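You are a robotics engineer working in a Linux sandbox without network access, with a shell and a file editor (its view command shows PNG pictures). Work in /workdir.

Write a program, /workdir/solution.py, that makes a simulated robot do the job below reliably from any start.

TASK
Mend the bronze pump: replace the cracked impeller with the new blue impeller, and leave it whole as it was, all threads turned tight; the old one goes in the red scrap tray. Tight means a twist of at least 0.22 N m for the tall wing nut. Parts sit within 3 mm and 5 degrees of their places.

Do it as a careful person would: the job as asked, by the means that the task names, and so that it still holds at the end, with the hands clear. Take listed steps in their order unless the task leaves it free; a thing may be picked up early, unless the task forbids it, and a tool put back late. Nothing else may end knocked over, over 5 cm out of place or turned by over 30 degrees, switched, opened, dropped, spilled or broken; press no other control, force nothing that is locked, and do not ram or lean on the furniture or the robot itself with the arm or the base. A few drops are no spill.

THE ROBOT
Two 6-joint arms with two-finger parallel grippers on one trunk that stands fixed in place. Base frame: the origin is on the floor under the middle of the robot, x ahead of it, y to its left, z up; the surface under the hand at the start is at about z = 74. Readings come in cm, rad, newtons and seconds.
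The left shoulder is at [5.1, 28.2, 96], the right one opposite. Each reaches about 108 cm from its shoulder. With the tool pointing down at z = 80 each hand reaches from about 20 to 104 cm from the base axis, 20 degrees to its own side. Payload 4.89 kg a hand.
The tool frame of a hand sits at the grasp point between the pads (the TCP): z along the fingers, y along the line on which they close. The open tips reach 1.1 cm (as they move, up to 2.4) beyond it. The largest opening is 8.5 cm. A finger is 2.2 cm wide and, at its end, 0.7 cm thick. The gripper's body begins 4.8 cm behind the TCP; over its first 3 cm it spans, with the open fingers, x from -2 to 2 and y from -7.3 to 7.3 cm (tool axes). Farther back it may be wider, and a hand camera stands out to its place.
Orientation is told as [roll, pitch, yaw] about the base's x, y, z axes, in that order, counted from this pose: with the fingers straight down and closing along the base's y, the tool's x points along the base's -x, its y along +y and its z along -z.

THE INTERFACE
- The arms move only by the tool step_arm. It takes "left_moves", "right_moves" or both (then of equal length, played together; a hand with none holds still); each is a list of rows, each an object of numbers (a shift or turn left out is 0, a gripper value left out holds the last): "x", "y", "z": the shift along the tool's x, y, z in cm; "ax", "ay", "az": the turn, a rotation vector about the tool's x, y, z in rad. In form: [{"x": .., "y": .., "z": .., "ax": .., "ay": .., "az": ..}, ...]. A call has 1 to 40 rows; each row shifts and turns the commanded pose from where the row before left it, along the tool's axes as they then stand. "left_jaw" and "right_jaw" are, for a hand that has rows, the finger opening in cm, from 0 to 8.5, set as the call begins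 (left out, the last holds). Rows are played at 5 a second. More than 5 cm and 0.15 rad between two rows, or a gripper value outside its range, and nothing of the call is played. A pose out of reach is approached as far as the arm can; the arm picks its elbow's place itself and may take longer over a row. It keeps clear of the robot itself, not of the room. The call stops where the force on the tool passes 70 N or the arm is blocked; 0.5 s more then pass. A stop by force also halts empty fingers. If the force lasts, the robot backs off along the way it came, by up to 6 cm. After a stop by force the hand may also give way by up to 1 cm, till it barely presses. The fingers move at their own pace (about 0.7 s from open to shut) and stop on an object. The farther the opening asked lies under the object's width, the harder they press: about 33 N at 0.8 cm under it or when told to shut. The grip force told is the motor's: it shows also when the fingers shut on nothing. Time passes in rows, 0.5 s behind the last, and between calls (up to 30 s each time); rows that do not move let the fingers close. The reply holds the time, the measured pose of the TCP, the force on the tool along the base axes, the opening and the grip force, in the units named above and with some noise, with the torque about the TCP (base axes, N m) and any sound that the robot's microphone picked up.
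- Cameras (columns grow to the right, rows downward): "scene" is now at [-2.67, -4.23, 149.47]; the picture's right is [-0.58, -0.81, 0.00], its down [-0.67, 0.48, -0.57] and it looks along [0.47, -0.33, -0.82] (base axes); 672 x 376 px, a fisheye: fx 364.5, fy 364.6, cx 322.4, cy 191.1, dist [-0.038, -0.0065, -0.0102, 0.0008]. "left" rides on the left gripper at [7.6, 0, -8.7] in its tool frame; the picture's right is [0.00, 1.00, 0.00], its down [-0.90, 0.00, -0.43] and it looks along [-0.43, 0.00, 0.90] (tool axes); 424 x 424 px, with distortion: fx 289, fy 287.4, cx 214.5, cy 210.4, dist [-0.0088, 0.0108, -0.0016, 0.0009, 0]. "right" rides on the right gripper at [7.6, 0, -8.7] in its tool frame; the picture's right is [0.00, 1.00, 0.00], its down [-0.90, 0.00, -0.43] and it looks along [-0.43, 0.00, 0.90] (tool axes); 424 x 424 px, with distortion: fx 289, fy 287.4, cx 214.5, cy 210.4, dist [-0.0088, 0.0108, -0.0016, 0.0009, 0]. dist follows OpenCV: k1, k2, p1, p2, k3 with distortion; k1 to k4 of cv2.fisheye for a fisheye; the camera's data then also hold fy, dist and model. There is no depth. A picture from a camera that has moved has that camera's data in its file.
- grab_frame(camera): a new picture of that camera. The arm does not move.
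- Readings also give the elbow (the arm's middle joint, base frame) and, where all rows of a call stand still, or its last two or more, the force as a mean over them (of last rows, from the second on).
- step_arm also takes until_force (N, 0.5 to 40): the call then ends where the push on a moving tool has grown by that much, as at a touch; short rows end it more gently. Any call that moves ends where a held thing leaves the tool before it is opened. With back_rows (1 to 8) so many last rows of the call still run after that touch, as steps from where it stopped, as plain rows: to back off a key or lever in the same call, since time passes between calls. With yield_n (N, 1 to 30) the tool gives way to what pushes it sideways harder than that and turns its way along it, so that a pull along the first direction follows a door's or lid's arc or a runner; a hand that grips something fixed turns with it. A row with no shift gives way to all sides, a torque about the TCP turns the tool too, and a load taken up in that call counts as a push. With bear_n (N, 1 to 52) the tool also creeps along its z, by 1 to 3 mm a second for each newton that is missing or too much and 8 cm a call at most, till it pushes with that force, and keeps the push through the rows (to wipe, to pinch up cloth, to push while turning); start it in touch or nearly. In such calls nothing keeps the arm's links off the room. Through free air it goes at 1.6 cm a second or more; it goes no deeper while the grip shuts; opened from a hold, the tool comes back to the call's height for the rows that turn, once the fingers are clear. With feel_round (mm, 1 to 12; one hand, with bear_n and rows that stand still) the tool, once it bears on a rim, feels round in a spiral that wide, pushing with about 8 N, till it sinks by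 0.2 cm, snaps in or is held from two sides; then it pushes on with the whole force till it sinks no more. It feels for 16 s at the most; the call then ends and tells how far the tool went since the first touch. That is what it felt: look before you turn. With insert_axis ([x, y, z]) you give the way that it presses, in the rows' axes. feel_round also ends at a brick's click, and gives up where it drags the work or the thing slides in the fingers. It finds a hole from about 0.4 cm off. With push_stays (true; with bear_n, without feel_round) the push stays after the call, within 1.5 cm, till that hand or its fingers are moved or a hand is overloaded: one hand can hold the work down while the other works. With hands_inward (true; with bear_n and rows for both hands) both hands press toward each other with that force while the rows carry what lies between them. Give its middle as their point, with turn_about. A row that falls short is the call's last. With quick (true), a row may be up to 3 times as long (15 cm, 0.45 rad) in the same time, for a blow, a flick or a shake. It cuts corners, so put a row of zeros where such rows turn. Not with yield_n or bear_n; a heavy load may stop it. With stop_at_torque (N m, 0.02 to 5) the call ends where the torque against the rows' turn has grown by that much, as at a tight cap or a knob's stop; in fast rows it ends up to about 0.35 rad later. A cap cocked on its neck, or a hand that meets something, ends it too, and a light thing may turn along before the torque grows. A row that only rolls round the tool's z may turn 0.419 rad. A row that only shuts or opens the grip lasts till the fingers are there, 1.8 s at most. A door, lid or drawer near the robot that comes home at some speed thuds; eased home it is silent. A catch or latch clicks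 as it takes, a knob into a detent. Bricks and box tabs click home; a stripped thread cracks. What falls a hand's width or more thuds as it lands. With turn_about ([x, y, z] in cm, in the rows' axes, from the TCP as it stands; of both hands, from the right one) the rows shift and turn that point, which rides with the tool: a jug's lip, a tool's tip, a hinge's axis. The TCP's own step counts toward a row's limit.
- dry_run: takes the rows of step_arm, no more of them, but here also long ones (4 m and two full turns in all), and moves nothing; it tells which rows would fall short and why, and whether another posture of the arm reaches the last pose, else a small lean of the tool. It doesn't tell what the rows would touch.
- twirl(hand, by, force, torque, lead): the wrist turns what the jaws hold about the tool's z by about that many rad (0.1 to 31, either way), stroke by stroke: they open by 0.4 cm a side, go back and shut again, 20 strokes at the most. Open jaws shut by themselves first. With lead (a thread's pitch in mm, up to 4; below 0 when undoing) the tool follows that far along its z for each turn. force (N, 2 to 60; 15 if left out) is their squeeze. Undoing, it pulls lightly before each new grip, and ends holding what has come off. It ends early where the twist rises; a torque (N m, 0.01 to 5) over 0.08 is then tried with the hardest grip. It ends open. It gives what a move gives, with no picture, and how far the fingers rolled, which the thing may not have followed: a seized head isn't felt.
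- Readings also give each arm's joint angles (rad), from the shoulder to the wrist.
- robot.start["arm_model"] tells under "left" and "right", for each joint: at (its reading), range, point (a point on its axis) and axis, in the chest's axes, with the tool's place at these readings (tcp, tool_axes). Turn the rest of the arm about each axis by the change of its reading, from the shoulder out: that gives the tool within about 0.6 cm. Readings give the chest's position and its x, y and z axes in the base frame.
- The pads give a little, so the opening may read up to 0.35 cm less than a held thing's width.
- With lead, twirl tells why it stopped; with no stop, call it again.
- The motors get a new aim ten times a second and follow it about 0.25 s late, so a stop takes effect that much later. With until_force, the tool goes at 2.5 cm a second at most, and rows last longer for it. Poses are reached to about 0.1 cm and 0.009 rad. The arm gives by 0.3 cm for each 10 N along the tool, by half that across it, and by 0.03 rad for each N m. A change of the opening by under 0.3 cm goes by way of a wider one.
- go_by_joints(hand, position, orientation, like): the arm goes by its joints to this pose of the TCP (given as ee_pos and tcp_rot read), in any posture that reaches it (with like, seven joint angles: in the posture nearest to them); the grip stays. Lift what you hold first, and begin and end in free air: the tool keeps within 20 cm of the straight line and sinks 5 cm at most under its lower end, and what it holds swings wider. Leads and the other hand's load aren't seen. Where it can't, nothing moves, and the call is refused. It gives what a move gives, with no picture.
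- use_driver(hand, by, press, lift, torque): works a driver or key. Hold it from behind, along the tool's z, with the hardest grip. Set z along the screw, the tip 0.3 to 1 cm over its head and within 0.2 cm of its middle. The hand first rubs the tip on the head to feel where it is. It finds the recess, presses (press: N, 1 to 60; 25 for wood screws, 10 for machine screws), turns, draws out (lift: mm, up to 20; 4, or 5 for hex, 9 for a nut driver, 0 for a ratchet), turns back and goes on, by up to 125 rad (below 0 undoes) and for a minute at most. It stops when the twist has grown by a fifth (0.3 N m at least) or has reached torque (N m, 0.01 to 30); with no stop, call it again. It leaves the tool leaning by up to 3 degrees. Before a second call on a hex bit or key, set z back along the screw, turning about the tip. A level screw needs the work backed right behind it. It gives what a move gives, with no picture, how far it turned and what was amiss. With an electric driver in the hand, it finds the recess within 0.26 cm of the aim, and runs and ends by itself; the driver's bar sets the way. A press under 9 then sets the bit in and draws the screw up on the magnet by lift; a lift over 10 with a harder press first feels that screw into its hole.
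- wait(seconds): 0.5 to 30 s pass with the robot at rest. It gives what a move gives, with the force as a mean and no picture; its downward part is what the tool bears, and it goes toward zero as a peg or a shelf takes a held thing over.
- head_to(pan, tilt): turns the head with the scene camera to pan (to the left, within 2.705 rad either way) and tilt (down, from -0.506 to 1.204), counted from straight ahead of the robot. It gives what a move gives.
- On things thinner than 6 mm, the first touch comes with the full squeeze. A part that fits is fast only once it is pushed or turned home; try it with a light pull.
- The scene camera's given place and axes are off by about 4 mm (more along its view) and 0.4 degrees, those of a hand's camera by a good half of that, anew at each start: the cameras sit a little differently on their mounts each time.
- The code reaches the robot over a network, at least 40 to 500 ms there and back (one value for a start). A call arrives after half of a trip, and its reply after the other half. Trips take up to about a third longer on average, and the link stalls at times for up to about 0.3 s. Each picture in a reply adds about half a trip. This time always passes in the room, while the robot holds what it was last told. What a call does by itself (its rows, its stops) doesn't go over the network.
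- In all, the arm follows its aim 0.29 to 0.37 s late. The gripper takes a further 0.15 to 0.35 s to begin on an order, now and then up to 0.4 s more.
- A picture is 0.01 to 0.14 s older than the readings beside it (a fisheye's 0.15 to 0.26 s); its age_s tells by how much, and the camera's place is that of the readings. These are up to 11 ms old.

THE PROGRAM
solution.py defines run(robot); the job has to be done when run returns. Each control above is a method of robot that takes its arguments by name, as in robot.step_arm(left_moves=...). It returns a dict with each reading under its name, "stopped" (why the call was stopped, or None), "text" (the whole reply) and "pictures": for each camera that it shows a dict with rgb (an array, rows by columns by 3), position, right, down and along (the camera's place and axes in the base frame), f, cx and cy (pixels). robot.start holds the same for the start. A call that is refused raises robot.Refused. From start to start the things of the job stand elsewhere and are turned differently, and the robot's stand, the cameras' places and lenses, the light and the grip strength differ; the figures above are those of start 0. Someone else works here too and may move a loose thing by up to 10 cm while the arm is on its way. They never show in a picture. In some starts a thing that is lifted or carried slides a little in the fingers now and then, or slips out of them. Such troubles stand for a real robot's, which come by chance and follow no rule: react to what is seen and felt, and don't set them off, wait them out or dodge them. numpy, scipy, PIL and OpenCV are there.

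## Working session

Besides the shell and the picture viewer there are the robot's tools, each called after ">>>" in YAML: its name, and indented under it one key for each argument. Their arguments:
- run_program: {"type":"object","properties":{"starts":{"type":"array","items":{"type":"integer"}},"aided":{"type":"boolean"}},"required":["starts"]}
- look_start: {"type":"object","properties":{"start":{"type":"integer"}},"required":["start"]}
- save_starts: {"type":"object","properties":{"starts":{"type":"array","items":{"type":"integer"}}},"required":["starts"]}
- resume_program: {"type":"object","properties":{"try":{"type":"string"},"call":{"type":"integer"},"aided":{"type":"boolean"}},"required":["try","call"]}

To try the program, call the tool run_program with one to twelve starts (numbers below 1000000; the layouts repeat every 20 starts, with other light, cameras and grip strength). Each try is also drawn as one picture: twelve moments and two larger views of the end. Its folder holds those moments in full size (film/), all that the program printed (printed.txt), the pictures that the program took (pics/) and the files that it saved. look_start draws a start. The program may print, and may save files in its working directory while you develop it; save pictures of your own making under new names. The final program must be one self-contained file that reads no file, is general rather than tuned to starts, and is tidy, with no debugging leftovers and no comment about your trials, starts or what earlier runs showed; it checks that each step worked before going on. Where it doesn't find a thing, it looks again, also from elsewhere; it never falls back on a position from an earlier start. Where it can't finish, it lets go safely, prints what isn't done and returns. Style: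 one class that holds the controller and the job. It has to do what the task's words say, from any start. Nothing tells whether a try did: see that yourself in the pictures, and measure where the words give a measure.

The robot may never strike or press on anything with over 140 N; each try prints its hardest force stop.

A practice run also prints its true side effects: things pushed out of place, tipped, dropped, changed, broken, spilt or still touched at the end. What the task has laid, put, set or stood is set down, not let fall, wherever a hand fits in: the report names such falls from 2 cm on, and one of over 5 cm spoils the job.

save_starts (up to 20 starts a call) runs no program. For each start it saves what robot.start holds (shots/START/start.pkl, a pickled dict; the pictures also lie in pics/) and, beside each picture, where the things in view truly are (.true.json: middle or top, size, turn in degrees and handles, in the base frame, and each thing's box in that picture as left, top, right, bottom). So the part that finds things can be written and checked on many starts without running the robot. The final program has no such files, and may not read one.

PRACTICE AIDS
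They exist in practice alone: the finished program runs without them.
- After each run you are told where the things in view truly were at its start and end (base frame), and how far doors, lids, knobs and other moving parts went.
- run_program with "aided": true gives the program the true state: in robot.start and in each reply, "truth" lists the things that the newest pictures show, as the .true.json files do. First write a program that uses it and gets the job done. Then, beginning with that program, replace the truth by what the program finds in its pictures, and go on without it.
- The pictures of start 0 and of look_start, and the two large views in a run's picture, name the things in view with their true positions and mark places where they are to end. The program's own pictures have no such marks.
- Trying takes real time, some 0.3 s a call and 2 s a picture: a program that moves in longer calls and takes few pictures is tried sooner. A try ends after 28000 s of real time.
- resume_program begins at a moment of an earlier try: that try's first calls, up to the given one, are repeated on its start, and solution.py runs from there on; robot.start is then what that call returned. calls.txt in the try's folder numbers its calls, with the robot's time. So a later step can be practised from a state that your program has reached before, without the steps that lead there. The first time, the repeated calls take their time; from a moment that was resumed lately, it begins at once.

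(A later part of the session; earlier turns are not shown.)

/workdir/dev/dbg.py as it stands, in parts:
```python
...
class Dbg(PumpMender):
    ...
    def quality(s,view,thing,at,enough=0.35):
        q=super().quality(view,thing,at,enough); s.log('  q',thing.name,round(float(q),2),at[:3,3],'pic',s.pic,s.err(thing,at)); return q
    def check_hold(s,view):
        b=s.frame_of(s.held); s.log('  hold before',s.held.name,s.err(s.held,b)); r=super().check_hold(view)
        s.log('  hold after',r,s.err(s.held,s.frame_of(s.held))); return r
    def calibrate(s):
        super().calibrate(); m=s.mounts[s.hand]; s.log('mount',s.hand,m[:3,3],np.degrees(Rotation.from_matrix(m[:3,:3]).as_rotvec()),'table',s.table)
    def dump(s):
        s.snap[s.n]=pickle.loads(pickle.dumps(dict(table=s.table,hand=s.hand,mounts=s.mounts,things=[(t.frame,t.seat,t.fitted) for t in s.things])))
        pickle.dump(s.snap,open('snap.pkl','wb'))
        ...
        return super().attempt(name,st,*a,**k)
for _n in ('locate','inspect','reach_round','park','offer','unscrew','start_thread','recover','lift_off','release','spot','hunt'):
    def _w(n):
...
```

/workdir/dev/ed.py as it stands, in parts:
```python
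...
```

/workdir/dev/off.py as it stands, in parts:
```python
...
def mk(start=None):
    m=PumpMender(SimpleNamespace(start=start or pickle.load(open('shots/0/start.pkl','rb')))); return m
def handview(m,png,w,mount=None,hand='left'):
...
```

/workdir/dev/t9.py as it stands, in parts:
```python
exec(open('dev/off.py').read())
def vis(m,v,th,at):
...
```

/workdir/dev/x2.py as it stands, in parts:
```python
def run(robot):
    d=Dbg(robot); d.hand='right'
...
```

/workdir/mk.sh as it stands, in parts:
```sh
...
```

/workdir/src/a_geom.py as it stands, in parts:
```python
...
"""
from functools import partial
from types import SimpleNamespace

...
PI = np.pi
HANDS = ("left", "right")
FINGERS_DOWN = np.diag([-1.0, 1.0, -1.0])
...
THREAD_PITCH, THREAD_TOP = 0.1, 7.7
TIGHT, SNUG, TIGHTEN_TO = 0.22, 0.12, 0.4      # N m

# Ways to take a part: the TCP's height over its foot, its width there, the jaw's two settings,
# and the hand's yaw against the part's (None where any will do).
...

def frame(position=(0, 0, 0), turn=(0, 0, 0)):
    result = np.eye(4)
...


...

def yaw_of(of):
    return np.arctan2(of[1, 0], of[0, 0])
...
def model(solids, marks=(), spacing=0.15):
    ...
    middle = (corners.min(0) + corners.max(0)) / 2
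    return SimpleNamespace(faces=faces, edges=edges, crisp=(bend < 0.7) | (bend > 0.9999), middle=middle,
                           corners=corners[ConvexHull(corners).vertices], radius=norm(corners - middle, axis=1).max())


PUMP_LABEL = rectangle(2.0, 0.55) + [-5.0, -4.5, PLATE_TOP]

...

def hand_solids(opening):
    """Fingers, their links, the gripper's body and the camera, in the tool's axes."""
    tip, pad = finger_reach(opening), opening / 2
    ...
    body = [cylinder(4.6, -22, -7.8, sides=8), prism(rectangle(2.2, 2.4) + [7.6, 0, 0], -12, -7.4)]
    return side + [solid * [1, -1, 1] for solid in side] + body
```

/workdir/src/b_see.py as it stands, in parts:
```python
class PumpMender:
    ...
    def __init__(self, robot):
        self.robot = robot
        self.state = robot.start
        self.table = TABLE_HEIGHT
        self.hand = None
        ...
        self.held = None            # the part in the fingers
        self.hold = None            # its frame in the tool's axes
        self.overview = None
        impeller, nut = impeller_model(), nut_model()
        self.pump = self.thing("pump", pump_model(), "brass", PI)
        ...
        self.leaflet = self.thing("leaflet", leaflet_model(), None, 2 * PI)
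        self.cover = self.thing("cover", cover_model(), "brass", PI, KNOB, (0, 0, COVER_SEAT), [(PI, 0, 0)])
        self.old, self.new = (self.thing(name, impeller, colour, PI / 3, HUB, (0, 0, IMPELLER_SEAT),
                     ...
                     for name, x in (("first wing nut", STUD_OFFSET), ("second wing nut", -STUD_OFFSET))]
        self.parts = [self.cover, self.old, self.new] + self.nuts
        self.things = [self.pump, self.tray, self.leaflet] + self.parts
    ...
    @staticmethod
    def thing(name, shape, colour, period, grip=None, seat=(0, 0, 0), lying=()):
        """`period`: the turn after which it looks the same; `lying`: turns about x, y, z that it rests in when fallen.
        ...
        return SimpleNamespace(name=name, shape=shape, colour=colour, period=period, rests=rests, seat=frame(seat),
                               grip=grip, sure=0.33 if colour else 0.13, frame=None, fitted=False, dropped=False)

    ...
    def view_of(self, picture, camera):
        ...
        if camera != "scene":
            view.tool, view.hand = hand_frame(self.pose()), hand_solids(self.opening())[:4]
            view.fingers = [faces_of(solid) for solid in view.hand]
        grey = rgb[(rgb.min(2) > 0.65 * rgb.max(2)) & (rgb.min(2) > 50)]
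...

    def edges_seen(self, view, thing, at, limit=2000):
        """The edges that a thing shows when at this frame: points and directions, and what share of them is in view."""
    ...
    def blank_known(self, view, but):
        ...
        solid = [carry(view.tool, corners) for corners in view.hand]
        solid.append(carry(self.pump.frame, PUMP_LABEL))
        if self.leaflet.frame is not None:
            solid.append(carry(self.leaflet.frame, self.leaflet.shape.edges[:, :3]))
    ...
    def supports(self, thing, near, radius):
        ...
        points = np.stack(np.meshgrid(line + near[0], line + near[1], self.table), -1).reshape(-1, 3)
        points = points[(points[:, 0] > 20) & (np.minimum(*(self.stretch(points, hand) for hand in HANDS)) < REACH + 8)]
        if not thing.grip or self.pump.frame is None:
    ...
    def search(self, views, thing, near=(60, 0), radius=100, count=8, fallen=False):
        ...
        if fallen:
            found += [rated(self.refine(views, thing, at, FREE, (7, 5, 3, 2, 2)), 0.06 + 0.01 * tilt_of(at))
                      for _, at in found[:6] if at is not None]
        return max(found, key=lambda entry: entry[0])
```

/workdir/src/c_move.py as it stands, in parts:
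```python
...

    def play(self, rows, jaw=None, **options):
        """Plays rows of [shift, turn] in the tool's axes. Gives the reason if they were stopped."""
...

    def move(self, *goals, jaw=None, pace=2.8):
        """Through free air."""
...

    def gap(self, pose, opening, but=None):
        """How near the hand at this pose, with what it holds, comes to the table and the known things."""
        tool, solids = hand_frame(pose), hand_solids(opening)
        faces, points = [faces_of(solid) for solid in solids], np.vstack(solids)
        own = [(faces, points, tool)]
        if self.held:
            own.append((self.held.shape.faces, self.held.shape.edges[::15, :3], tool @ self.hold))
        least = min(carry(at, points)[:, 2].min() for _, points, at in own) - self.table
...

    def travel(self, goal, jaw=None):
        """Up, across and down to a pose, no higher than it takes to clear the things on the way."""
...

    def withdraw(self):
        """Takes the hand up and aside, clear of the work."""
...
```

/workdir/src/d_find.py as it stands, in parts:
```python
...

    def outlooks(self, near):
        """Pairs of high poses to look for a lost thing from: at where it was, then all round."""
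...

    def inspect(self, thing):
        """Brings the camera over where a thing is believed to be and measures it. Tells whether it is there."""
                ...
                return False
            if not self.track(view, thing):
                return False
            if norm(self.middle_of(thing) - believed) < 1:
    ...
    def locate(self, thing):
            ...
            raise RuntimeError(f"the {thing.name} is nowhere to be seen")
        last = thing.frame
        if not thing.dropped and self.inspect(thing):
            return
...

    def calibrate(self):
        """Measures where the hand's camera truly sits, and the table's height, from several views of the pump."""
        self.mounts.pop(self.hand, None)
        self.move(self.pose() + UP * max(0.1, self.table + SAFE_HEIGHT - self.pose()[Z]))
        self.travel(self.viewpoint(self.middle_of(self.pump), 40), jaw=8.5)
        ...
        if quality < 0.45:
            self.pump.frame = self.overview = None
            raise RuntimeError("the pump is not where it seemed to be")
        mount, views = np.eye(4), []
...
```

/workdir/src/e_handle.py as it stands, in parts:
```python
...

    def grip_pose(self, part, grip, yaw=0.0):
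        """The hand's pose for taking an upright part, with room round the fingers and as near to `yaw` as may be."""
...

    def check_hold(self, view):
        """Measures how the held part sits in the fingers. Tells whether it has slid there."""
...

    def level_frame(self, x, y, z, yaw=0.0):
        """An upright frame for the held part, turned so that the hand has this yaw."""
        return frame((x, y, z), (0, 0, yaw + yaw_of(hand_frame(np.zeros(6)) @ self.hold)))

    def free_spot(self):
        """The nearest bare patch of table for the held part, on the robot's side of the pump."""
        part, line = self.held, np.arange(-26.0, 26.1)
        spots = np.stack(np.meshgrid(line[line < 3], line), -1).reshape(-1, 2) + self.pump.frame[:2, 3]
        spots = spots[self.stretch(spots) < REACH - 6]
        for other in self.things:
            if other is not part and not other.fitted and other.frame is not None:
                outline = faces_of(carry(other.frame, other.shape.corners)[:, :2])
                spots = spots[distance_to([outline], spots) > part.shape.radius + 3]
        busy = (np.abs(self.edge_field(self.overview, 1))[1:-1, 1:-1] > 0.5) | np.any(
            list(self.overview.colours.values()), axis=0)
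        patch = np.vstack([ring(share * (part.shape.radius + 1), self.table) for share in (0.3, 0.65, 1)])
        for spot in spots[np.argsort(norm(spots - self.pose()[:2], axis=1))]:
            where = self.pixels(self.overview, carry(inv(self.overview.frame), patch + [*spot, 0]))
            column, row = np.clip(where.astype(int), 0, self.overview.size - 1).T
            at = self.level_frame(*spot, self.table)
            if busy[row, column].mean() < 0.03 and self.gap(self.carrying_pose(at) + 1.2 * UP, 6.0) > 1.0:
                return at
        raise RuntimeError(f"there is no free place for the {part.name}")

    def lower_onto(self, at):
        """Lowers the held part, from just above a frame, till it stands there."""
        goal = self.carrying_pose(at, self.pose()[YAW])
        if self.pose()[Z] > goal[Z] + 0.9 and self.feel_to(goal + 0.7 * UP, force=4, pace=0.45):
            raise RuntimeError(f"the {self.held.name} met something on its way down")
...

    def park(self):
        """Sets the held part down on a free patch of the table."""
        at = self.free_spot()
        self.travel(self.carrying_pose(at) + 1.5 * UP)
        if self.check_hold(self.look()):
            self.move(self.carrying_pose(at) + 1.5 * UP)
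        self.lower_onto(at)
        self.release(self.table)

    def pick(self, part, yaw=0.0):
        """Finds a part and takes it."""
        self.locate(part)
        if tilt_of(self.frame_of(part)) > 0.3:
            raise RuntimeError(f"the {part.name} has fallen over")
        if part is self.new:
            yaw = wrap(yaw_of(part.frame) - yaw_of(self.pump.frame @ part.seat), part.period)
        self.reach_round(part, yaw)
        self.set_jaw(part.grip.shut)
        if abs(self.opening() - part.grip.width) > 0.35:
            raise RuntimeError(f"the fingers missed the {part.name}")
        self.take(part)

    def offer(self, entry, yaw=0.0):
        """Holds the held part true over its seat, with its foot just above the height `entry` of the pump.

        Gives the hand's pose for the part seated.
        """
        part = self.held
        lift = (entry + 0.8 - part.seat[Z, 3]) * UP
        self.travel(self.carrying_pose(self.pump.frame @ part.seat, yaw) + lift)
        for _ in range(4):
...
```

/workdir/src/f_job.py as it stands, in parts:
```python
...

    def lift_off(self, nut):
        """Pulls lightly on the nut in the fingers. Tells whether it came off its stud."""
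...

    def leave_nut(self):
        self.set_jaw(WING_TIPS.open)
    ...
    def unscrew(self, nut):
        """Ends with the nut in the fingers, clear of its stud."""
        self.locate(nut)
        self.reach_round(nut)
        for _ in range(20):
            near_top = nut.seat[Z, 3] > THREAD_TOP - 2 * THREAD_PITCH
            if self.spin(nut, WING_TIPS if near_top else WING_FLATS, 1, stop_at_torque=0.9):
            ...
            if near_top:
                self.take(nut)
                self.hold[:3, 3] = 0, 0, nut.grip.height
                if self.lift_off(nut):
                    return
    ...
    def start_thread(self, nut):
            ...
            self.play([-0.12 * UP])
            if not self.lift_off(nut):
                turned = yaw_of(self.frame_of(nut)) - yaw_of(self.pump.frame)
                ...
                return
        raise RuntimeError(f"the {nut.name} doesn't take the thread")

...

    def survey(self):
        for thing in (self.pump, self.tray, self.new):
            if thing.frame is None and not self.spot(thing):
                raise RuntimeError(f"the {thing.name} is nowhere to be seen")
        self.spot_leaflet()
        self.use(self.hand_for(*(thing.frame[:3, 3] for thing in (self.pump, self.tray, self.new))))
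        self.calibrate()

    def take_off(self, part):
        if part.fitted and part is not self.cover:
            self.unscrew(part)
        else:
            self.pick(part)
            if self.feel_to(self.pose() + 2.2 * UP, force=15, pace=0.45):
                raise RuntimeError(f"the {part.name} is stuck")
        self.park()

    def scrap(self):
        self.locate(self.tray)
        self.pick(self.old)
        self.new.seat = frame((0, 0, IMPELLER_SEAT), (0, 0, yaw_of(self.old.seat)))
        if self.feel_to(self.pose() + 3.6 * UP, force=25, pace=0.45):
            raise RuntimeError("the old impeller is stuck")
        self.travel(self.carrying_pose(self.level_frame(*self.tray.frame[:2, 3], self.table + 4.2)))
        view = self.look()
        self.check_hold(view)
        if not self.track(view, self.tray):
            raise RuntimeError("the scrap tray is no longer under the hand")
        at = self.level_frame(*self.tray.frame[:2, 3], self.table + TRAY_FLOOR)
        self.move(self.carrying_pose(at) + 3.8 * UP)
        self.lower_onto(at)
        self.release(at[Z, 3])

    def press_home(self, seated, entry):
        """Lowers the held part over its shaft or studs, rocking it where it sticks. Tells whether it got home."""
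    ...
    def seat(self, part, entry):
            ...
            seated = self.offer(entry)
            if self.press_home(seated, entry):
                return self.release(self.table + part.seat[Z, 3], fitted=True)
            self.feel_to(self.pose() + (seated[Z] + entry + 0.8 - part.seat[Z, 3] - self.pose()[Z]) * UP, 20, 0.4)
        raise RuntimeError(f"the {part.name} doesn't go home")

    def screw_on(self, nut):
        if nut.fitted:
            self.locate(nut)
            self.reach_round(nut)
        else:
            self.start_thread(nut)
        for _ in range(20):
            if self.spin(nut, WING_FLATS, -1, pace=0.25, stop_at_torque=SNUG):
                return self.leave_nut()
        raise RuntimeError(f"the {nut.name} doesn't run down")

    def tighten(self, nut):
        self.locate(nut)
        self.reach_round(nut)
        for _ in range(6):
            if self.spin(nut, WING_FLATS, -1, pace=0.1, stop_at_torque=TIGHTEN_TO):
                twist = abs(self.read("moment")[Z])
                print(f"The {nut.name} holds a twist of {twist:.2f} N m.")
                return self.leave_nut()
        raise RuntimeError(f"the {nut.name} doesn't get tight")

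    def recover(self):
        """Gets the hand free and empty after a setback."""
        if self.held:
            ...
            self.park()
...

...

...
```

```bash
cd /workdir && cp -r src /tmp/src_pre_pinch && cat > /tmp/e1.py <<'E'
exec(open('dev/ed.py').read())
sub(A,'from functools import partial\n','from functools import lru_cache, partial\nfrom itertools import product\n')
block(A,'# Ways to take a part','def frame(','''# Ways to take a part. Over its foot: the TCP's `height` with the hand upright, the point to `pinch` with the hand
# leaning, and the `floor` that the finger tips stay above. Then its width there, the jaw's two settings, the hand's
# yaw against the part's (None where any will do) and the hardest pull that the part is lifted with (N).
HUB = SimpleNamespace(height=4.9, pinch=3.2, floor=2.38, width=2.15, open=3.6, shut=0.5, yaw=None, pull=25)
KNOB = SimpleNamespace(height=3.05, pinch=1.46, floor=0.55, width=3.27, open=4.6, shut=1.8, yaw=None, pull=15)
WING_TIPS = SimpleNamespace(height=3.9, pinch=2.15, floor=0.2, width=3.55, open=4.8, shut=2.7, yaw=PI / 2, pull=5)
NUT_HUB = SimpleNamespace(pinch=1.2, floor=0.3, width=1.15, open=3.0, shut=0.0, yaw=0.0, pull=5)
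WING_FLATS = SimpleNamespace(height=4.2, width=0.4, open=4.8, shut=0.0, yaw=0.0)


''')
sub(A,'PUMP_LABEL = rectangle(2.0, 0.55) + [-5.0, -4.5, PLATE_TOP]','PUMP_LABELS = [rectangle(2.0, 0.55) + [5.0 * side, -4.5 * side, PLATE_TOP] for side in (1, -1)]')
sub(A,'''def hand_solids(opening):
    """Fingers, their links, the gripper's body and the camera, in the tool's axes."""''','''@lru_cache(maxsize=256)
def hand_model(opening):
    """Fingers and their links, then the gripper's body and the camera, in the tool's axes."""''')
sub(A,'''    return side + [solid * [1, -1, 1] for solid in side] + body''','''    solids = side + [solid * [1, -1, 1] for solid in side] + body
    return SimpleNamespace(solids=solids, faces=[faces_of(solid) for solid in solids], points=np.vstack(solids))''')
sub(A,'''    return SimpleNamespace(faces=faces, edges=edges, crisp=(bend < 0.7) | (bend > 0.9999), middle=middle,
                           corners=corners[ConvexHull(corners).vertices], radius=norm(corners - middle, axis=1).max())''',
'''    return SimpleNamespace(faces=faces, edges=edges, crisp=(bend < 0.7) | (bend > 0.9999), points=edges[::5, :3],
                           corners=corners[ConvexHull(corners).vertices], middle=middle,
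                           radius=norm(corners - middle, axis=1).max())''')
sub(A,'''def yaw_of(of):''','''def backed(pose, distance):
    """A hand's pose, drawn back along the fingers."""
    return np.r_[carry(hand_frame(pose), np.array([0, 0, -distance])), pose[3:]]


def rows_through(poses):
    """The rows, for step_arm, that lead from the first of these poses through the others."""
    steps = [inv(hand_frame(a)) @ hand_frame(b) for a, b in zip(poses, poses[1:])]
    return [np.r_[step[:3, 3], Rotation.from_matrix(step[:3, :3]).as_rotvec()] for step in steps]


def yaw_of(of):''')

sub(B,'''        self.hold = None            # its frame in the tool's axes
''','''        self.hold = None            # its frame in the tool's axes
        self.grip = None            # the way that it is held
''')
block(B,'        self.cover = self.thing(','        self.parts = ','''        self.cover = self.thing("cover", cover_model(), "brass", PI, [KNOB], (0, 0, COVER_SEAT))
        self.old, self.new = (self.thing(name, impeller, colour, PI / 3, [HUB], (0, 0, IMPELLER_SEAT),
                                         [(PI / 2, 0, -0.17)])
                              for name, colour in (("old impeller", "black"), ("new impeller", "blue")))
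        self.nuts = [self.thing(name, nut, None, PI, [WING_TIPS, NUT_HUB], (x, 0, NUT_SEAT), [(0, 1.12, 0), (1.81, 0, 0)])
                     for name, x in (("first wing nut", STUD_OFFSET), ("second wing nut", -STUD_OFFSET))]
''')
sub(B,'period, grip=None, seat','period, grips=(), seat')
sub(B,'''                               grip=grip, sure=0.33 if colour else 0.13, frame=None, fitted=False, dropped=False)''',
'''                               grips=grips, grip=grips[0] if grips else None, sure=0.33 if colour else 0.13,
                               frame=None, fitted=False, astray=False)''')
sub(B,'''            view.tool, view.hand = hand_frame(self.pose()), hand_solids(self.opening())[:4]
            view.fingers = [faces_of(solid) for solid in view.hand]''','''            hand = hand_model(self.opening())
            view.tool, view.hand, view.fingers = hand_frame(self.pose()), hand.solids[:4], hand.faces[:4]''')
sub(B,'''        solid.append(carry(self.pump.frame, PUMP_LABEL))
''','''        solid += [carry(self.pump.frame, label) for label in PUMP_LABELS]
''')
sub(B,'''    def edges_seen(''','''    def clearance(self, shape, at, but=()):
        """How far a shape at this frame keeps from the table and the known things (negative where they overlap)."""
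        points = carry(at, shape.points)
        least = points[:, 2].min() - self.table
        for other in self.things:
            there = self.frame_of(other)
            if there is None or any(other is thing for thing in but):
                continue
            if norm(points - carry(there, other.shape.middle), axis=1).min() < other.shape.radius + 8:
                least = min(least, distance_to(other.shape.faces, carry(inv(there), points)).min(),
                            distance_to(shape.faces, carry(inv(at) @ there, other.shape.points)).min())
        return least

    def edges_seen(''')
sub(B,'''            found += [rated(self.refine(views, thing, at, FREE, (7, 5, 3, 2, 2)), 0.06 + 0.01 * tilt_of(at))
                      for _, at in found[:6] if at is not None]
''','''            for at in [self.refine(views, thing, at, FREE, (7, 5, 3, 2, 2)) for _, at in found[:6] if at is not None]:
                unsupported = max(0, abs(self.clearance(thing.shape, at, [thing])) - 0.15)
                found.append(rated(at, 0.06 + 0.01 * tilt_of(at) + 0.15 * unsupported))
''')

block(C,'    def play(','    def move(','''    def moves(self, rows):
        return {f"{self.hand}_moves": [dict(zip(("x", "y", "z", "ax", "ay", "az"), map(float, row))) for row in rows]}

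    def play(self, rows, jaw=None, **options):
        """Plays rows of [shift, turn] in the tool's axes. Gives the reason if they were stopped."""
        if jaw is not None:
            options[f"{self.hand}_jaw"] = float(jaw)
        for first in range(0, len(rows), 40):
            self.state = self.robot.step_arm(**self.moves(rows[first:first + 40]), **options)
            stopped, part = self.state["stopped"], self.held
            if part and ("left the tool" in (stopped or "") or self.opening() < self.grip.width - 0.6):
                part.frame, part.astray, self.held = self.frame_of(part), True, None
                raise RuntimeError(f"the {part.name} slipped out of the fingers")
            if stopped:
                return stopped
        return None

    def rows_to(self, *goals, pace=2.8, eased=True):
        """Rows from the measured pose through the goals, `pace` cm long on average."""
        poses = [self.pose()]
        for goal in goals:
            start, change = poses[-1], goal - poses[-1]
            count = int(max(norm(change[:3]) / pace, np.abs(change[3:]).sum() / 0.09)) + 1
            shares = np.arange(1, count + 1) / count
            poses += [start + change * share for share in ((1 - np.cos(PI * shares)) / 2 if eased else shares)]
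        return rows_through(poses)

    def can_reach(self, pose):
        """Whether the arm can bring the hand to this pose; for a leaning hand, the robot is asked."""
        if tilt_of(-hand_frame(pose)) < 0.2:
            return self.stretch(pose) < REACH + 2
        rows = rows_through(np.linspace(self.pose(), pose, 9))
        return self.stretch(pose) < REACH + 2 and "fall short" not in self.robot.dry_run(**self.moves(rows))["text"]

''')
block(C,'    def gap(','    def travel(','''    def gap(self, pose, opening, but=None):
        """How near the hand at this pose, with what it holds, comes to the table and the known things."""
        tool, but = hand_frame(pose), [but, self.held]
        least = self.clearance(hand_model(opening), tool, but)
        return min(least, self.clearance(self.held.shape, tool @ self.hold, but)) if self.held else least

''')
block(C,'    def withdraw(',None,'''    def resting_pose(self, hand):
        base = self.base(hand)
        return np.r_[base + [27, 2 * np.sign(base[1])], self.table + SAFE_HEIGHT + 3, 0, 0, 0]

    def withdraw(self):
        """Takes the hand up and aside, clear of the work."""
        rest = self.resting_pose(self.hand)
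        self.move(self.within_reach(self.pose() + UP * max(0, rest[Z] - self.pose()[Z])), rest)

    def use(self, hand):
        """Lets this hand work, with its camera calibrated; the other one keeps out of its way."""
        if hand != self.hand:
            self.hand = OTHER[hand]
            self.withdraw()
            self.hand = hand
        if hand not in self.mounts:
            self.calibrate()

    def hand_for(self, *things):
        """The hand to reach all these things with: the one at work if it well can, else the one that has it easier."""
        need = {hand: max(self.stretch(self.middle_of(thing), hand) for thing in things) for hand in OTHER}
        return self.hand if self.hand and need[self.hand] < REACH - 3 else min(OTHER, key=need.get)
''')
sub(A,'HANDS = ("left", "right")','OTHER = {"left": "right", "right": "left"}')
sub(B,'for hand in HANDS)) < REACH + 8)]','for hand in OTHER)) < REACH + 8)]')

block(D,'    def outlooks(','    def inspect(','''    def look_for(self, thing, point, distance, yaws, radius, count):
        """Takes a picture of a point from each of these yaws and searches round it for a thing, however it lies."""
        views = []
        for yaw in yaws:
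            self.travel(self.viewpoint(point, distance, yaw), jaw=8.5)
            views.append(self.look())
            self.blank_known(views[-1], thing)
        return self.search(views, thing, point, radius, count, fallen=True)

    def hunt(self, thing, near):
        """Looks for a lost thing near where it was, then all round: from afar, then from close by. Gives its frame."""
        ahead, across = (-0.6, 0.6), (1.7, -1.7)
        for shift, yaws in (((0, 0), ahead), ((3, 0), across), ((-16, 0), ahead), ((0, 20), ahead), ((0, -20), ahead),
                            ((-18, 24), ahead), ((-18, -24), ahead), ((10, 14), across), ((10, -14), across)):
            quality, at = self.look_for(thing, np.r_[near[:2] + shift, self.table + 2], 31, yaws, 16, 4)
            if quality > 0.8 * thing.sure:
                quality, at = self.look_for(thing, carry(at, thing.shape.middle), 16 + thing.shape.radius, yaws[::-1],
                                            1 + thing.shape.radius / 2, 2)
                if quality > thing.sure:
                    return at
        return None

''')
block(D,'        last = thing.frame\n','    def calibrate(','''        if not thing.astray and self.inspect(thing):
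            return
        last, thing.frame = thing.frame, None
        try:
            thing.frame = self.hunt(thing, last[:3, 3])
        finally:
            thing.astray = thing.frame is None
            thing.frame = last if thing.astray else thing.frame
        if thing.astray:
            raise RuntimeError(f"the {thing.name} is not found")

''')
sub(D,'''        self.mounts.pop(self.hand, None)
''','')
sub(D,'''            self.pump.frame = self.overview = None
            raise''','''            raise''')
sub(D,'''            if not self.track(view, thing):
                return False''','''            if not self.track(view, thing, spread=1.5 if tilt_of(self.frame_of(thing)) < 0.1 else 0):
                return False''')

block(E,'    def grip_pose(','    def check_hold(','''    def upright_grasp(self, part, yaw=0.0):
        """The pose, as near to `yaw` as there is room, to take a part straight from above; None if that can't be."""
        at, grip = self.frame_of(part), part.grip
        yaws = yaw + np.arange(-6, 7) * PI / 12 if grip.yaw is None else yaw_of(at) + grip.yaw + np.arange(-2, 3) * PI
        for option in sorted(yaws[np.abs(yaws) < 2.0], key=lambda option: abs(option - yaw)):
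            pose = np.r_[carry(at, np.array([0, 0, grip.height])), 0, 0, option]
            if part.fitted or (tilt_of(at) < 0.08 and self.can_reach(pose) and self.gap(pose, grip.open, part) > 0.3):
                return pose
        return None

    def leaning_grasp(self, part):
        """A grip and a pose for a part that lies askew or hemmed in, such that it can then be stood upright."""
        at, options = self.frame_of(part), []
        for grip in part.grips:
            reach = finger_reach(grip.width)
            tips = np.array([(1.1, 0, reach), (-1.1, 0, reach)])
            turns = np.arange(24) * PI / 12 if grip.yaw is None else grip.yaw + np.array([0, PI])
            for turn, lean in product(turns, np.linspace(-1, 1, 21)):
                pinch = hand_frame([0, 0, grip.pinch, 0, lean, turn])
                slant, (roll, _, yaw) = tilt_of(-at @ pinch), hand_pose(at @ pinch)[3:]
                for depth, side in product((0.65, 0.4, 0.17), (0, 1, -1)) if slant < 1 and abs(yaw) < 2.0 else ():
                    tool = pinch @ frame((side * (1.1 - depth), 0, depth - reach))
                    if carry(tool, tips)[:, 2].min() > grip.floor and carry(at @ tool, tips)[:, 2].min() > self.table:
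                        cost = max(slant, abs(lean)) + 0.3 * abs(roll) + 0.03 * abs(yaw) + 0.02 * abs(side) - 0.7 * depth
                        options.append((cost, grip, at @ tool))
        for _, grip, tool in sorted(options, key=lambda option: option[0]):
            pose = hand_pose(tool)
            way = [pose, backed(pose, 1.5)] + [backed(pose, 3) + rise * UP for rise in (0, 3, 6)]
            if all(self.gap(step, grip.open, part) > 0.1 for step in way) and self.can_reach(pose):
                return grip, pose
        raise RuntimeError(f"the fingers can't get at the {part.name}")

    def reach_round(self, part, grip, goal):
        """Brings the open fingers round a located part and makes sure that it is still there."""
        relation = inv(self.frame_of(part)) @ hand_frame(goal)
        self.travel(backed(goal, 3), jaw=grip.open)
        touched = self.feel_to(goal, force=4, pace=0.4)
        part.astray = not part.fitted
        if touched and norm((self.pose() - goal)[:3]) > 0.3:
            raise RuntimeError(f"the fingers met something on their way to the {part.name}")
        if not self.track(self.look(), part, spread=0):
            raise RuntimeError(f"the {part.name} is no longer between the fingers")
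        self.settle(self.pose() + 0.2 * UP if touched else hand_pose(self.frame_of(part) @ relation))

    def take(self, part, grip):
        """Notes that a grasped part now goes with the hand."""
        self.hold = inv(hand_frame(self.pose())) @ self.frame_of(part)
        self.hold[Y, 3] -= carry(self.hold, np.array([0, 0, grip.pinch]))[Y]
        self.held, self.grip, part.fitted, part.astray = part, grip, False, False

    def lift(self):
        """Raises the held part till it is clear of the pump's studs or of the table. Tells whether it came free."""
        foot = self.frame_of(self.held)[Z, 3] - self.table
        goal = self.pose() + UP * max(0.6, STUD_TOP + 0.6 - foot if foot > IMPELLER_SEAT - 1 else 0)
        self.feel_to(goal, force=self.grip.pull, pace=self.grip.pull / 50)
        return self.pose()[Z] > goal[Z] - 0.3

    def grasp(self, part, grip, pose):
        """Takes a located part and lifts it free."""
        self.reach_round(part, grip, pose)
        self.set_jaw(grip.shut)
        if abs(self.opening() - grip.width) > 0.45:
            raise RuntimeError(f"the fingers missed the {part.name}")
        self.take(part, grip)
        if not self.lift():
            raise RuntimeError(f"the {part.name} is stuck")

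    def release(self, height, fitted=False):
        """Lets go of a part that stands at this height and sees that it stays there."""
        part, at = self.held, self.frame_of(self.held)
        self.held, part.fitted = None, fitted
        self.believe(part, frame((*at[:2, 3], height), (0, 0, yaw_of(at))))
        self.set_jaw(self.grip.open)
        self.move(backed(self.pose(), 4))
        if not self.track(self.look(), part, spread=0):
            self.locate(part)

''')
block(E,'    def level_frame(','    def lower_onto(','''    def level_frame(self, x, y, z, yaw=0.0):
        """An upright frame for the held part, turned so that the hand has this yaw."""
        return frame((x, y, z), (0, 0, yaw - hand_pose(inv(self.hold))[YAW]))

    def free_spot(self):
        """The nearest bare patch of table for the held part that both arms reach: its frame there and the hand's pose."""
        part, line = self.held, np.arange(-26.0, 26.1)
        spots = np.stack(np.meshgrid(line[line < 3], line), -1).reshape(-1, 2) + self.pump.frame[:2, 3]
        for hand in OTHER:
            spots = spots[(self.stretch(spots, hand) < REACH - 4) & (norm(spots - self.resting_pose(hand)[:2], axis=1) > 30)]
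        for other in self.things:
            if other is not part and not other.fitted and other.frame is not None:
                outline = faces_of(carry(other.frame, other.shape.corners)[:, :2])
                spots = spots[distance_to([outline], spots) > part.shape.radius + 3]
        busy = (np.abs(self.edge_field(self.overview, 1))[1:-1, 1:-1] > 0.5) | np.any(
            list(self.overview.colours.values()), axis=0)
        patch = np.vstack([ring(share * (part.shape.radius + 1), self.table) for share in (0.3, 0.65, 1)])
        for spot in spots[np.argsort(norm(spots - self.pose()[:2], axis=1))]:
            where = self.pixels(self.overview, carry(inv(self.overview.frame), patch + [*spot, 0]))
            column, row = np.clip(where.astype(int), 0, self.overview.size - 1).T
            for yaw in (0, 0.8, -0.8, 1.6, -1.6) if busy[row, column].mean() < 0.03 else ():
                at = self.level_frame(*spot, self.table, yaw)
                pose = self.carrying_pose(at, yaw)
                if all(self.gap(pose + rise * UP, 6.0) > 1.0 for rise in (1.2, 5)) and self.can_reach(pose):
                    return at, pose
        raise RuntimeError(f"there is no free place for the {part.name}")

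''')
block(E,'    def park(','    def offer(','''    def park(self):
        """Stands the held part on a free patch of the table."""
        at, pose = self.free_spot()
        self.travel(pose + 1.5 * UP)
        if self.check_hold(self.look()):
            at = self.level_frame(*at[:3, 3], pose[YAW])
            self.move(self.carrying_pose(at, pose[YAW]) + 1.5 * UP)
        self.lower_onto(at)
        self.release(self.table)

    def pick(self, part, yaw=0.0):
        """Finds a part and takes it from straight above. One that can't be taken so is first stood where it can."""
        hand = self.hand
        self.locate(part)
        for _ in range(3):
            if part is self.new:
                yaw = wrap(yaw_of(self.frame_of(part)) - yaw_of(self.pump.frame @ part.seat), part.period)
            pose = self.upright_grasp(part, yaw)
            if pose is not None and self.can_reach(pose):
                return self.grasp(part, part.grip, pose)
            if self.hand_for(part) != hand:
                self.use(self.hand_for(part))
                self.locate(part)
            self.grasp(part, *self.leaning_grasp(part))
            self.park()
            self.use(hand)
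            self.locate(part)
        raise RuntimeError(f"the {part.name} doesn't stay upright")

''')

block(F,'    def lift_off(','    def leave_nut(','')
sub(F,'''        self.locate(nut)
        self.reach_round(nut)
        for _ in range(20):
            near_top''','''        self.approach(nut)
        for _ in range(20):
            near_top''')
sub(F,'''                self.take(nut)
                self.hold[:3, 3] = 0, 0, nut.grip.height
                if self.lift_off(nut):''','''                self.take(nut, WING_TIPS)
                self.hold[:3, 3] = 0, 0, WING_TIPS.height
                if self.lift():''')
sub(F,'''    def leave_nut(''','''    def approach(self, nut):
        self.locate(nut)
        self.reach_round(nut, WING_TIPS, self.upright_grasp(nut))

    def note_threaded(self):
        """Notes that the nut in the fingers is held by the first turn of its thread."""
        nut, turned = self.held, yaw_of(self.frame_of(self.held)) - yaw_of(self.pump.frame)
        nut.seat = frame((*nut.seat[:2, 3], THREAD_TOP - THREAD_PITCH / 2), (0, 0, turned))
        self.held, nut.fitted = None, True

    def leave_nut(''')
block(F,'            if not self.lift_off(nut):','        raise RuntimeError(f"the {nut.name} doesn\'t take','''            if not self.lift():
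                return self.note_threaded()
''')
block(F,'    def survey(','    def press_home(','''    def survey(self):
        self.overview = None
        for thing in (self.pump, self.tray, self.new):
            if not self.spot(thing):
                raise RuntimeError(f"the {thing.name} is nowhere to be seen")
        self.spot_leaflet()
        self.use(self.hand_for(self.pump, self.tray, self.new))

    def take_off(self, part):
        if part.fitted and part is not self.cover:
            self.unscrew(part)
        else:
            self.pick(part)
        self.park()

    def scrap(self):
        self.locate(self.tray)
        self.use(self.hand_for(self.tray))
        self.pick(self.old)
        self.new.seat = frame((0, 0, IMPELLER_SEAT), (0, 0, yaw_of(self.old.seat)))
        self.travel(self.carrying_pose(self.level_frame(*self.tray.frame[:2, 3], self.table + 4.2)))
        view = self.look()
        self.check_hold(view)
        if not self.track(view, self.tray):
            raise RuntimeError("the scrap tray is no longer under the hand")
        at = self.level_frame(*self.tray.frame[:2, 3], self.table + TRAY_FLOOR)
        self.move(self.carrying_pose(at) + 3.8 * UP)
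        self.lower_onto(at)
        self.release(at[Z, 3])
        if norm(self.old.frame[:3, 3] - at[:3, 3]) > 3:
            raise RuntimeError("the old impeller is not in the scrap tray")

''')
sub(F,'def press_home(self, seated, entry):','def press_home(self, seated):')
sub(F,'self.press_home(seated, entry)','self.press_home(seated)')
sub(F,'''            self.feel_to(self.pose() + (seated[Z] + entry + 0.8 - part.seat[Z, 3] - self.pose()[Z]) * UP, 20, 0.4)
''','''            if not self.lift():
                break
''')
block(F,'    def screw_on(','    def run(','''    def screw_on(self, nut):
        if nut.fitted:
            self.approach(nut)
        else:
            self.start_thread(nut)
        for _ in range(20):
            if self.spin(nut, WING_FLATS, -1, pace=0.25, stop_at_torque=SNUG) and nut.seat[Z, 3] < NUT_SEAT + 0.2:
                return self.leave_nut()
        raise RuntimeError(f"the {nut.name} doesn't run down")

    def tighten(self, nut):
        """Turns a nut down till it resists, then on in small steps, with the twist measured at rest."""
        self.approach(nut)
        for _ in range(6):
            if self.spin(nut, WING_FLATS, -1, pace=0.1, stop_at_torque=TIGHTEN_TO - 0.1):
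                for _ in range(12):
                    self.play([np.array([0, 0, 0, 0, 0, 0.04]), STILL, STILL])
                    twist = self.read("moment")[Z]
                    if twist > TIGHTEN_TO:
                        print(f"The {nut.name} holds a twist of {twist:.2f} N m.")
                        return self.leave_nut()
        raise RuntimeError(f"the {nut.name} doesn't get tight")

    def let_go(self):
        """Leaves the held part on whatever is under it."""
        part = self.held
        self.feel_to(self.pose() - UP * (self.frame_of(part)[Z, 3] - self.table + 2), pace=0.3)
        part.frame, part.astray, self.held = self.frame_of(part), True, None

    def recover(self):
        """Gets the hand free and empty after a setback."""
        if self.held:
            try:
                if self.lift():
                    return self.park()
                if self.grip is WING_TIPS and self.frame_of(self.held)[Z, 3] > self.table + NUT_SEAT:
                    self.note_threaded()
            except self.setbacks as setback:
                print(f"While trying to set it down: {setback}")
        if self.held:
            self.let_go()
        self.set_jaw(min(8.5, self.opening() + 1.3))
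        self.move(backed(self.pose(), 5))

''')
block(F,'        else:\n            print("The pump is mended.")',None,'''        else:
            print("The pump is mended.")
        if self.hand:
            self.attempt("take the hand clear", self.withdraw)

    def attempt(self, name, step, tries=4):
        """Does a step, again after each setback. Tells whether it was done; either way the hand ends empty."""
        for _ in range(tries):
            try:
                if self.mounts and step != self.withdraw:
                    self.use(self.hand_for(self.pump))
                step()
                return True
            except self.setbacks as setback:
                print(f"While trying to {name}: {setback}")
            for _ in range(2 if self.hand else 0):
                try:
                    self.recover()
                    break
                except self.setbacks as setback:
                    print(f"While freeing the hand: {setback}")
        return False
''')
sub(B,'''        self.state = robot.start
''','''        self.setbacks = (RuntimeError, robot.Refused)
        self.state = robot.start
''')
sub(A,'TIGHT, SNUG, TIGHTEN_TO = 0.22, 0.12, 0.4      # N m','SNUG, TIGHTEN_TO = 0.12, 0.36   # N m: where a nut meets the cover, and well over the 0.22 that counts as tight')
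sub(G,"'recover','lift_off','release','spot','hunt')","'recover','lift','release','spot','hunt','pick','let_go')")
sub(G,'''        q=super().quality(view,thing,at,enough); s.log(''','''        q=super().quality(view,thing,at,enough)
        if enough==0.35: s.log(''')
sub(G,''',s.err(thing,at)); return q
''',''',s.err(thing,at))
        return q
    def search(s,views,thing,*a,**k):
        t0=time.process_time(); q,at=super().search(views,thing,*a,**k)
        s.log('  search',thing.name,round(float(q),2),None if at is None else at[:3,3],'pic',s.pic,s.err(thing,at),'cpu',round(time.process_time()-t0,1)); return q,at
    def leaning_grasp(s,part):
        t0=time.process_time(); g,p=super().leaning_grasp(part); s.log('  leaning',part.name,'width',g.width,p,'cpu',round(time.process_time()-t0,1)); return g,p
''')
sub('dev/off.py',"SimpleNamespace(start=start","SimpleNamespace(Refused=KeyError,dry_run=lambda **k:{'text':''},start=start")
E
python3 /tmp/e1.py && ./mk.sh && grep -n "dropped\|HANDS\|hand_solids\|lift_off\|grip_pose\|TIGHT\b" src/*.py; python3 dev/t9.py
```

```text
1295 solution.py
017_start6 [61, 63] 0.3 [67.05 14.31 75.29] tilt 64 11.0 s
017_start17 [167, 169] 0.85 [61.69 19.87 74.98] tilt 0 2.8 s
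017_start10 [216, 218] 0.29 [55.16  7.15 75.45] tilt 0 10.8 s
017_start9 [168, 170] 0.26 [60.18  8.95 75.39] tilt 0 11.6 s
```

```bash
cd /workdir && cat > /tmp/e2.py <<'E'
exec(open('dev/ed.py').read())
sub(F,'''                    twist = self.read("moment")[Z]
''','''                    nut.seat, twist = nudged(nut.seat, [0, 0, 0, 0, 0, -0.04]), self.read("moment")[Z]
''')
E
python3 /tmp/e2.py; cat > dev/x3.py <<'E'
class Drop(Dbg):
    def __init__(s,robot):
        super().__init__(robot); s.rng=np.random.default_rng(int(abs(robot.start['left_force'][0]*1000+robot.start['right_force'][1]*7919+np.asarray(robot.start['pictures']['scene']['rgb']).sum())%1e9)); s.left=0
    def attempt(s,name,step,*a,**k):
        s.left=int(s.rng.random()<0.75); return super().attempt(name,step,*a,**k)
    def move(s,*goals,jaw=None,pace=2.8):
        if s.held and s.left and norm((goals[-1]-s.pose())[:3])>6:
            s.left-=1; rows=s.rows_to(*goals,pace=pace); k=int(len(rows)*s.rng.uniform(0.2,0.7))+1
            s.play(rows[:k]); part=s.held; part.frame,part.astray,s.held=s.frame_of(part),True,None
            s.log('DROP',part.name,part.frame[:3,3]); s.play([0.3*r for r in rows[k:k+2]]+[STILL],s.opening()+1.0)
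            raise RuntimeError(f'the {part.name} was let fall for practice')
        return super().move(*goals,jaw=jaw,pace=pace)
def run(robot):
    d=Drop(robot)
    try: d.run()
    except Exception: d.log(traceback.format_exc()); print(traceback.format_exc()[-600:])
    print('t',d.state['t'],'calls',d.n,'cpu',round(time.process_time()))
E
./mk.sh dev/x3.py
```

```text
1312 solution.py
```

>>> run_program:
  starts: [5,6,12,14]
  aided: true

```text
start 5: the program ran to its end; ended at 265 s after 110 calls; force stops 0; side effects: none; picture: runs/019_start5/film.png
truly, at the start (base frame, cm): blue impeller middle [64.8, -1.7, 75.8], turned -176.0 degrees; brass cover middle [56.7, 14.0, 81.5], turned -90.0 degrees; tall wing nut middle [56.7, 18.6, 82.5], turned -90.0 degrees; tall wing nut middle [56.7, 9.4, 82.5], turned -90.0 degrees; red scrap tray top [57.7, -13.5, 74.4], turned -90.0 degrees; red scrap tray middle [57.7, -13.5, 75.6], turned -90.0 degrees; bronze pump body middle [56.7, 14.0, 78.0], turned -90.0 degrees; blue towel middle [57.7, -32.8, 75.5], its own corners [[59.5, -26.0, 74.2], [62.7, -33.8, 74.1], [56.1, -41.6, 74.1], [45.4, -35.2, 74.1]], 27% lying open; leaflet middle [85.2, 25.9, 87.3], turned -84.0 degrees
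truly, at the end (base frame, cm): blue impeller middle [64.8, -1.7, 75.8], turned -176.0 degrees; brass cover middle [56.7, 14.0, 81.5], turned -90.0 degrees; tall wing nut middle [43.1, 18.2, 74.6], turned -148.0 degrees; tall wing nut middle [56.7, 9.4, 82.5], turned -90.0 degrees; bronze pump body middle [56.7, 14.0, 78.0], turned -90.0 degrees; red scrap tray middle [57.7, -13.5, 75.6], turned -90.0 degrees; leaflet middle [85.2, 25.9, 87.3], turned -84.0 degrees
While trying to take off the first wing nut: the first wing nut was let fall for practice
While trying to take off the first wing nut: the first wing nut slipped out of the fingers
While trying to take off the first wing nut: the hand didn't get to [39.2 20.4 95.2  0.   0.  -0.6]: it fell short
While freeing the hand: the hand didn't get to [39.2 24.8 86.3 -0.  -0.8 -1. ]: it fell short
While freeing the hand: the hand didn't get to [39.2 24.8 86.3 -0.  -0.8 -1. ]: it fell short
While trying to take off the first wing nut: the hand didn't get to [39.2 20.4 95.2  0.   0.  -0.6]: it fell short
While freeing the hand: the hand didn't get to [39.2 24.8 86.3 -0.  -0.8 -1. ]: it fell short
While freeing the hand: the hand didn't get to [39.2 24.8 86.3 -0.  -0.8 -1. ]: it fell short
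Not done: take off the first wing nut; take off the second wing nut; take off the cover; put the old impeller in the scrap tray; fit the new impeller; put the cover back; screw on the first wing nut; screw on the second wing nut; tighten the first wing nut; tighten the second wing nut
While trying to take the hand clear: the hand didn't get to [ 33. -44. 107.   0.   0.   0.]: it fell short
While freeing the hand: the hand didn't get to [39.2 24.8 86.3 -0.  -0.8 -1. ]: it fell short
While freeing the hand: the hand didn't get to [39.2 24.8 86.3 -0.  -0.8 -1. ]: it fell short
While trying to take the hand clear: the hand didn't get to [ 33. -44. 107.   0.   0.   0.]: it fell short
While freeing the hand: the hand didn't get to [39.2 24.8 86.3 -0.  -0.8 -1. ]: it fell short
While freeing the hand: the hand didn't get to [39.2 24.8 86.3 -0.  -0.8 -1. ]: it fell short
While trying to take the hand clear: the hand didn't get to [ 33. -44. 107.   0.   0.   0.]: it fell short
While freeing the hand: the hand didn't get to [39.2 24.8 86.3 -0.  -0.8 -1. ]: it fell short
While freeing the hand: the hand didn't get to [39.2 24.8 86.3 -0.  -0.8 -1. ]: it fell short
While trying to take the hand clear: the hand didn't get to [ 33. -44. 107.   0.   0.   0.]: it fell short
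While freeing the hand: the hand didn't get to [39.2 24.8 86.3 -0.  -0.8 -1. ]: it fell short
While freeing the hand: the hand didn't get to [39.2 24.8 86.3 -0.  -0.8 -1. ]: it fell short
t 264.5 calls 110 cpu 39

start 6: the program ran to its end; ended at 693 s after 240 calls; force stops 0; side effects: none; picture: runs/019_start6/film.png
truly, at the start (base frame, cm): blue impeller middle [77.8, -16.1, 75.8], turned 22.0 degrees; brass cover middle [71.7, -1.0, 81.5], turned -90.0 degrees; tall wing nut middle [71.7, 3.6, 82.5], turned -90.0 degrees; red scrap tray top [72.7, -28.5, 74.4], turned -90.0 degrees; blue towel middle [72.7, -47.8, 75.5], its own corners [[74.5, -41.0, 74.2], [77.7, -48.8, 74.1], [71.1, -56.6, 74.1], [60.4, -50.2, 74.1]], 27% lying open; red scrap tray middle [72.7, -28.5, 75.6], turned -90.0 degrees; bronze pump body middle [71.7, -1.0, 78.0], turned -90.0 degrees; red wiper middle [79.0, -70.8, 75.5], its own corners [[73.2, -61.5, 74.1], [73.8, -70.7, 74.1], [85.8, -75.0, 74.1], [80.8, -64.1, 74.3]], 27% lying open
truly, at the end (base frame, cm): blue impeller middle [77.8, -16.1, 75.8], turned 22.0 degrees; brass cover middle [56.8, -0.9, 74.9], turned -90.0 degrees; tall wing nut middle [67.7, -13.9, 75.4], turned -90.0 degrees; cracked impeller middle [71.2, -30.5, 76.2], turned 60.0 degrees; red scrap tray top [72.7, -28.5, 74.4], turned -90.0 degrees
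While trying to take off the first wing nut: the first wing nut was let fall for practice
While trying to take off the first wing nut: the hand didn't get to [ 33.   44.  107.1   0.    0.    0. ]: it fell short
While freeing the hand: the hand didn't get to [ 76.4  18.9 107.5  -0.    1.    0.7]: it fell short
While freeing the hand: the hand didn't get to [ 76.5  19.1 107.6  -0.    1.    0.7]: it fell short
While trying to put the old impeller in the scrap tray: the old impeller was let fall for practice
While trying to put the old impeller in the scrap tray: the fingers met something on their way to the old impeller
While trying to put the old impeller in the scrap tray: the fingers met something on their way to the old impeller
While trying to put the old impeller in the scrap tray: the fingers met something on their way to the old impeller
Not done: put the old impeller in the scrap tray; fit the new impeller; put the cover back; screw on the first wing nut; screw on the second wing nut; tighten the first wing nut; tighten the second wing nut
t 692.4 calls 240 cpu 82

start 12: the program ran to its end; ended at 233 s after 78 calls; force stops 0; side effects: none; picture: runs/019_start12/film.png
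truly, at the start (base frame, cm): blue impeller middle [44.9, 4.9, 75.8], turned 139.0 degrees; brass cover middle [61.7, 9.0, 81.5], turned -90.0 degrees; tall wing nut middle [61.7, 13.6, 82.5], turned -90.0 degrees; tall wing nut middle [61.7, 4.4, 82.5], turned -90.0 degrees; red scrap tray top [66.2, -11.0, 74.4], turned 43.0 degrees; red scrap tray middle [66.2, -11.0, 75.6], turned 43.0 degrees; blue towel middle [62.7, -37.8, 75.5], its own corners [[64.5, -31.0, 74.2], [67.7, -38.8, 74.1], [61.1, -46.6, 74.1], [50.4, -40.2, 74.1]], 27% lying open; bronze pump body middle [61.7, 9.0, 78.0], turned -90.0 degrees; leaflet middle [88.4, 4.4, 87.3], turned -86.0 degrees
truly, at the end (base frame, cm): blue impeller middle [44.9, 4.9, 75.8], turned 139.0 degrees; brass cover middle [61.7, 9.0, 81.5], turned -90.0 degrees; tall wing nut middle [63.3, 19.2, 74.6], turned -97.0 degrees; tall wing nut middle [61.7, 4.4, 82.5], turned -90.0 degrees; red scrap tray top [66.2, -11.0, 74.4], turned 43.0 degrees; blue towel middle [62.7, -37.8, 75.5], its own corners [[64.5, -31.0, 74.2], [67.7, -38.8, 74.1], [61.1, -46.6, 74.1], [50.4, -40.2, 74.1]], 27% lying open
While trying to take off the first wing nut: the first wing nut was let fall for practice
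While trying to take off the first wing nut: the fingers can't get at the first wing nut
While trying to take off the first wing nut: the fingers can't get at the first wing nut
While trying to take off the first wing nut: the fingers can't get at the first wing nut
Not done: take off the first wing nut; take off the second wing nut; take off the cover; put the old impeller in the scrap tray; fit the new impeller; put the cover back; screw on the first wing nut; screw on the second wing nut; tighten the first wing nut; tighten the second wing nut
t 233.4 calls 78 cpu 43

start 14: the program ran to its end; ended at 258 s after 86 calls; force stops 0; side effects: none; picture: runs/019_start14/film.png
truly, at the start (base frame, cm): blue impeller middle [50.5, 16.0, 75.8], turned 24.0 degrees; brass cover middle [61.7, 19.0, 81.5], turned -90.0 degrees; tall wing nut middle [61.7, 23.6, 82.5], turned -90.0 degrees; tall wing nut middle [61.7, 14.4, 82.5], turned -90.0 degrees; red scrap tray top [62.7, -8.5, 74.4], turned -90.0 degrees; red scrap tray middle [62.7, -8.5, 75.6], turned -90.0 degrees; blue towel middle [62.7, -27.8, 75.5], its own corners [[64.5, -21.0, 74.2], [67.7, -28.8, 74.1], [61.1, -36.6, 74.1], [50.4, -30.2, 74.1]], 27% lying open; bronze pump body middle [61.7, 19.0, 78.0], turned -90.0 degrees
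truly, at the end (base frame, cm): blue impeller middle [50.5, 16.0, 75.8], turned 24.0 degrees; brass cover middle [61.7, 19.0, 81.5], turned -90.0 degrees; tall wing nut middle [76.5, -2.7, 74.6], turned -146.0 degrees; tall wing nut middle [61.7, 14.4, 82.5], turned -90.0 degrees; red scrap tray top [62.7, -8.5, 74.4], turned -90.0 degrees
While trying to take off the first wing nut: the first wing nut was let fall for practice
While trying to take off the first wing nut: the fingers can't get at the first wing nut
While trying to take off the first wing nut: the fingers can't get at the first wing nut
While trying to take off the first wing nut: the fingers can't get at the first wing nut
Not done: take off the first wing nut; take off the second wing nut; take off the cover; put the old impeller in the scrap tray; fit the new impeller; put the cover back; screw on the first wing nut; screw on the second wing nut; tighten the first wing nut; tighten the second wing nut
t 257.5 calls 86 cpu 39
```

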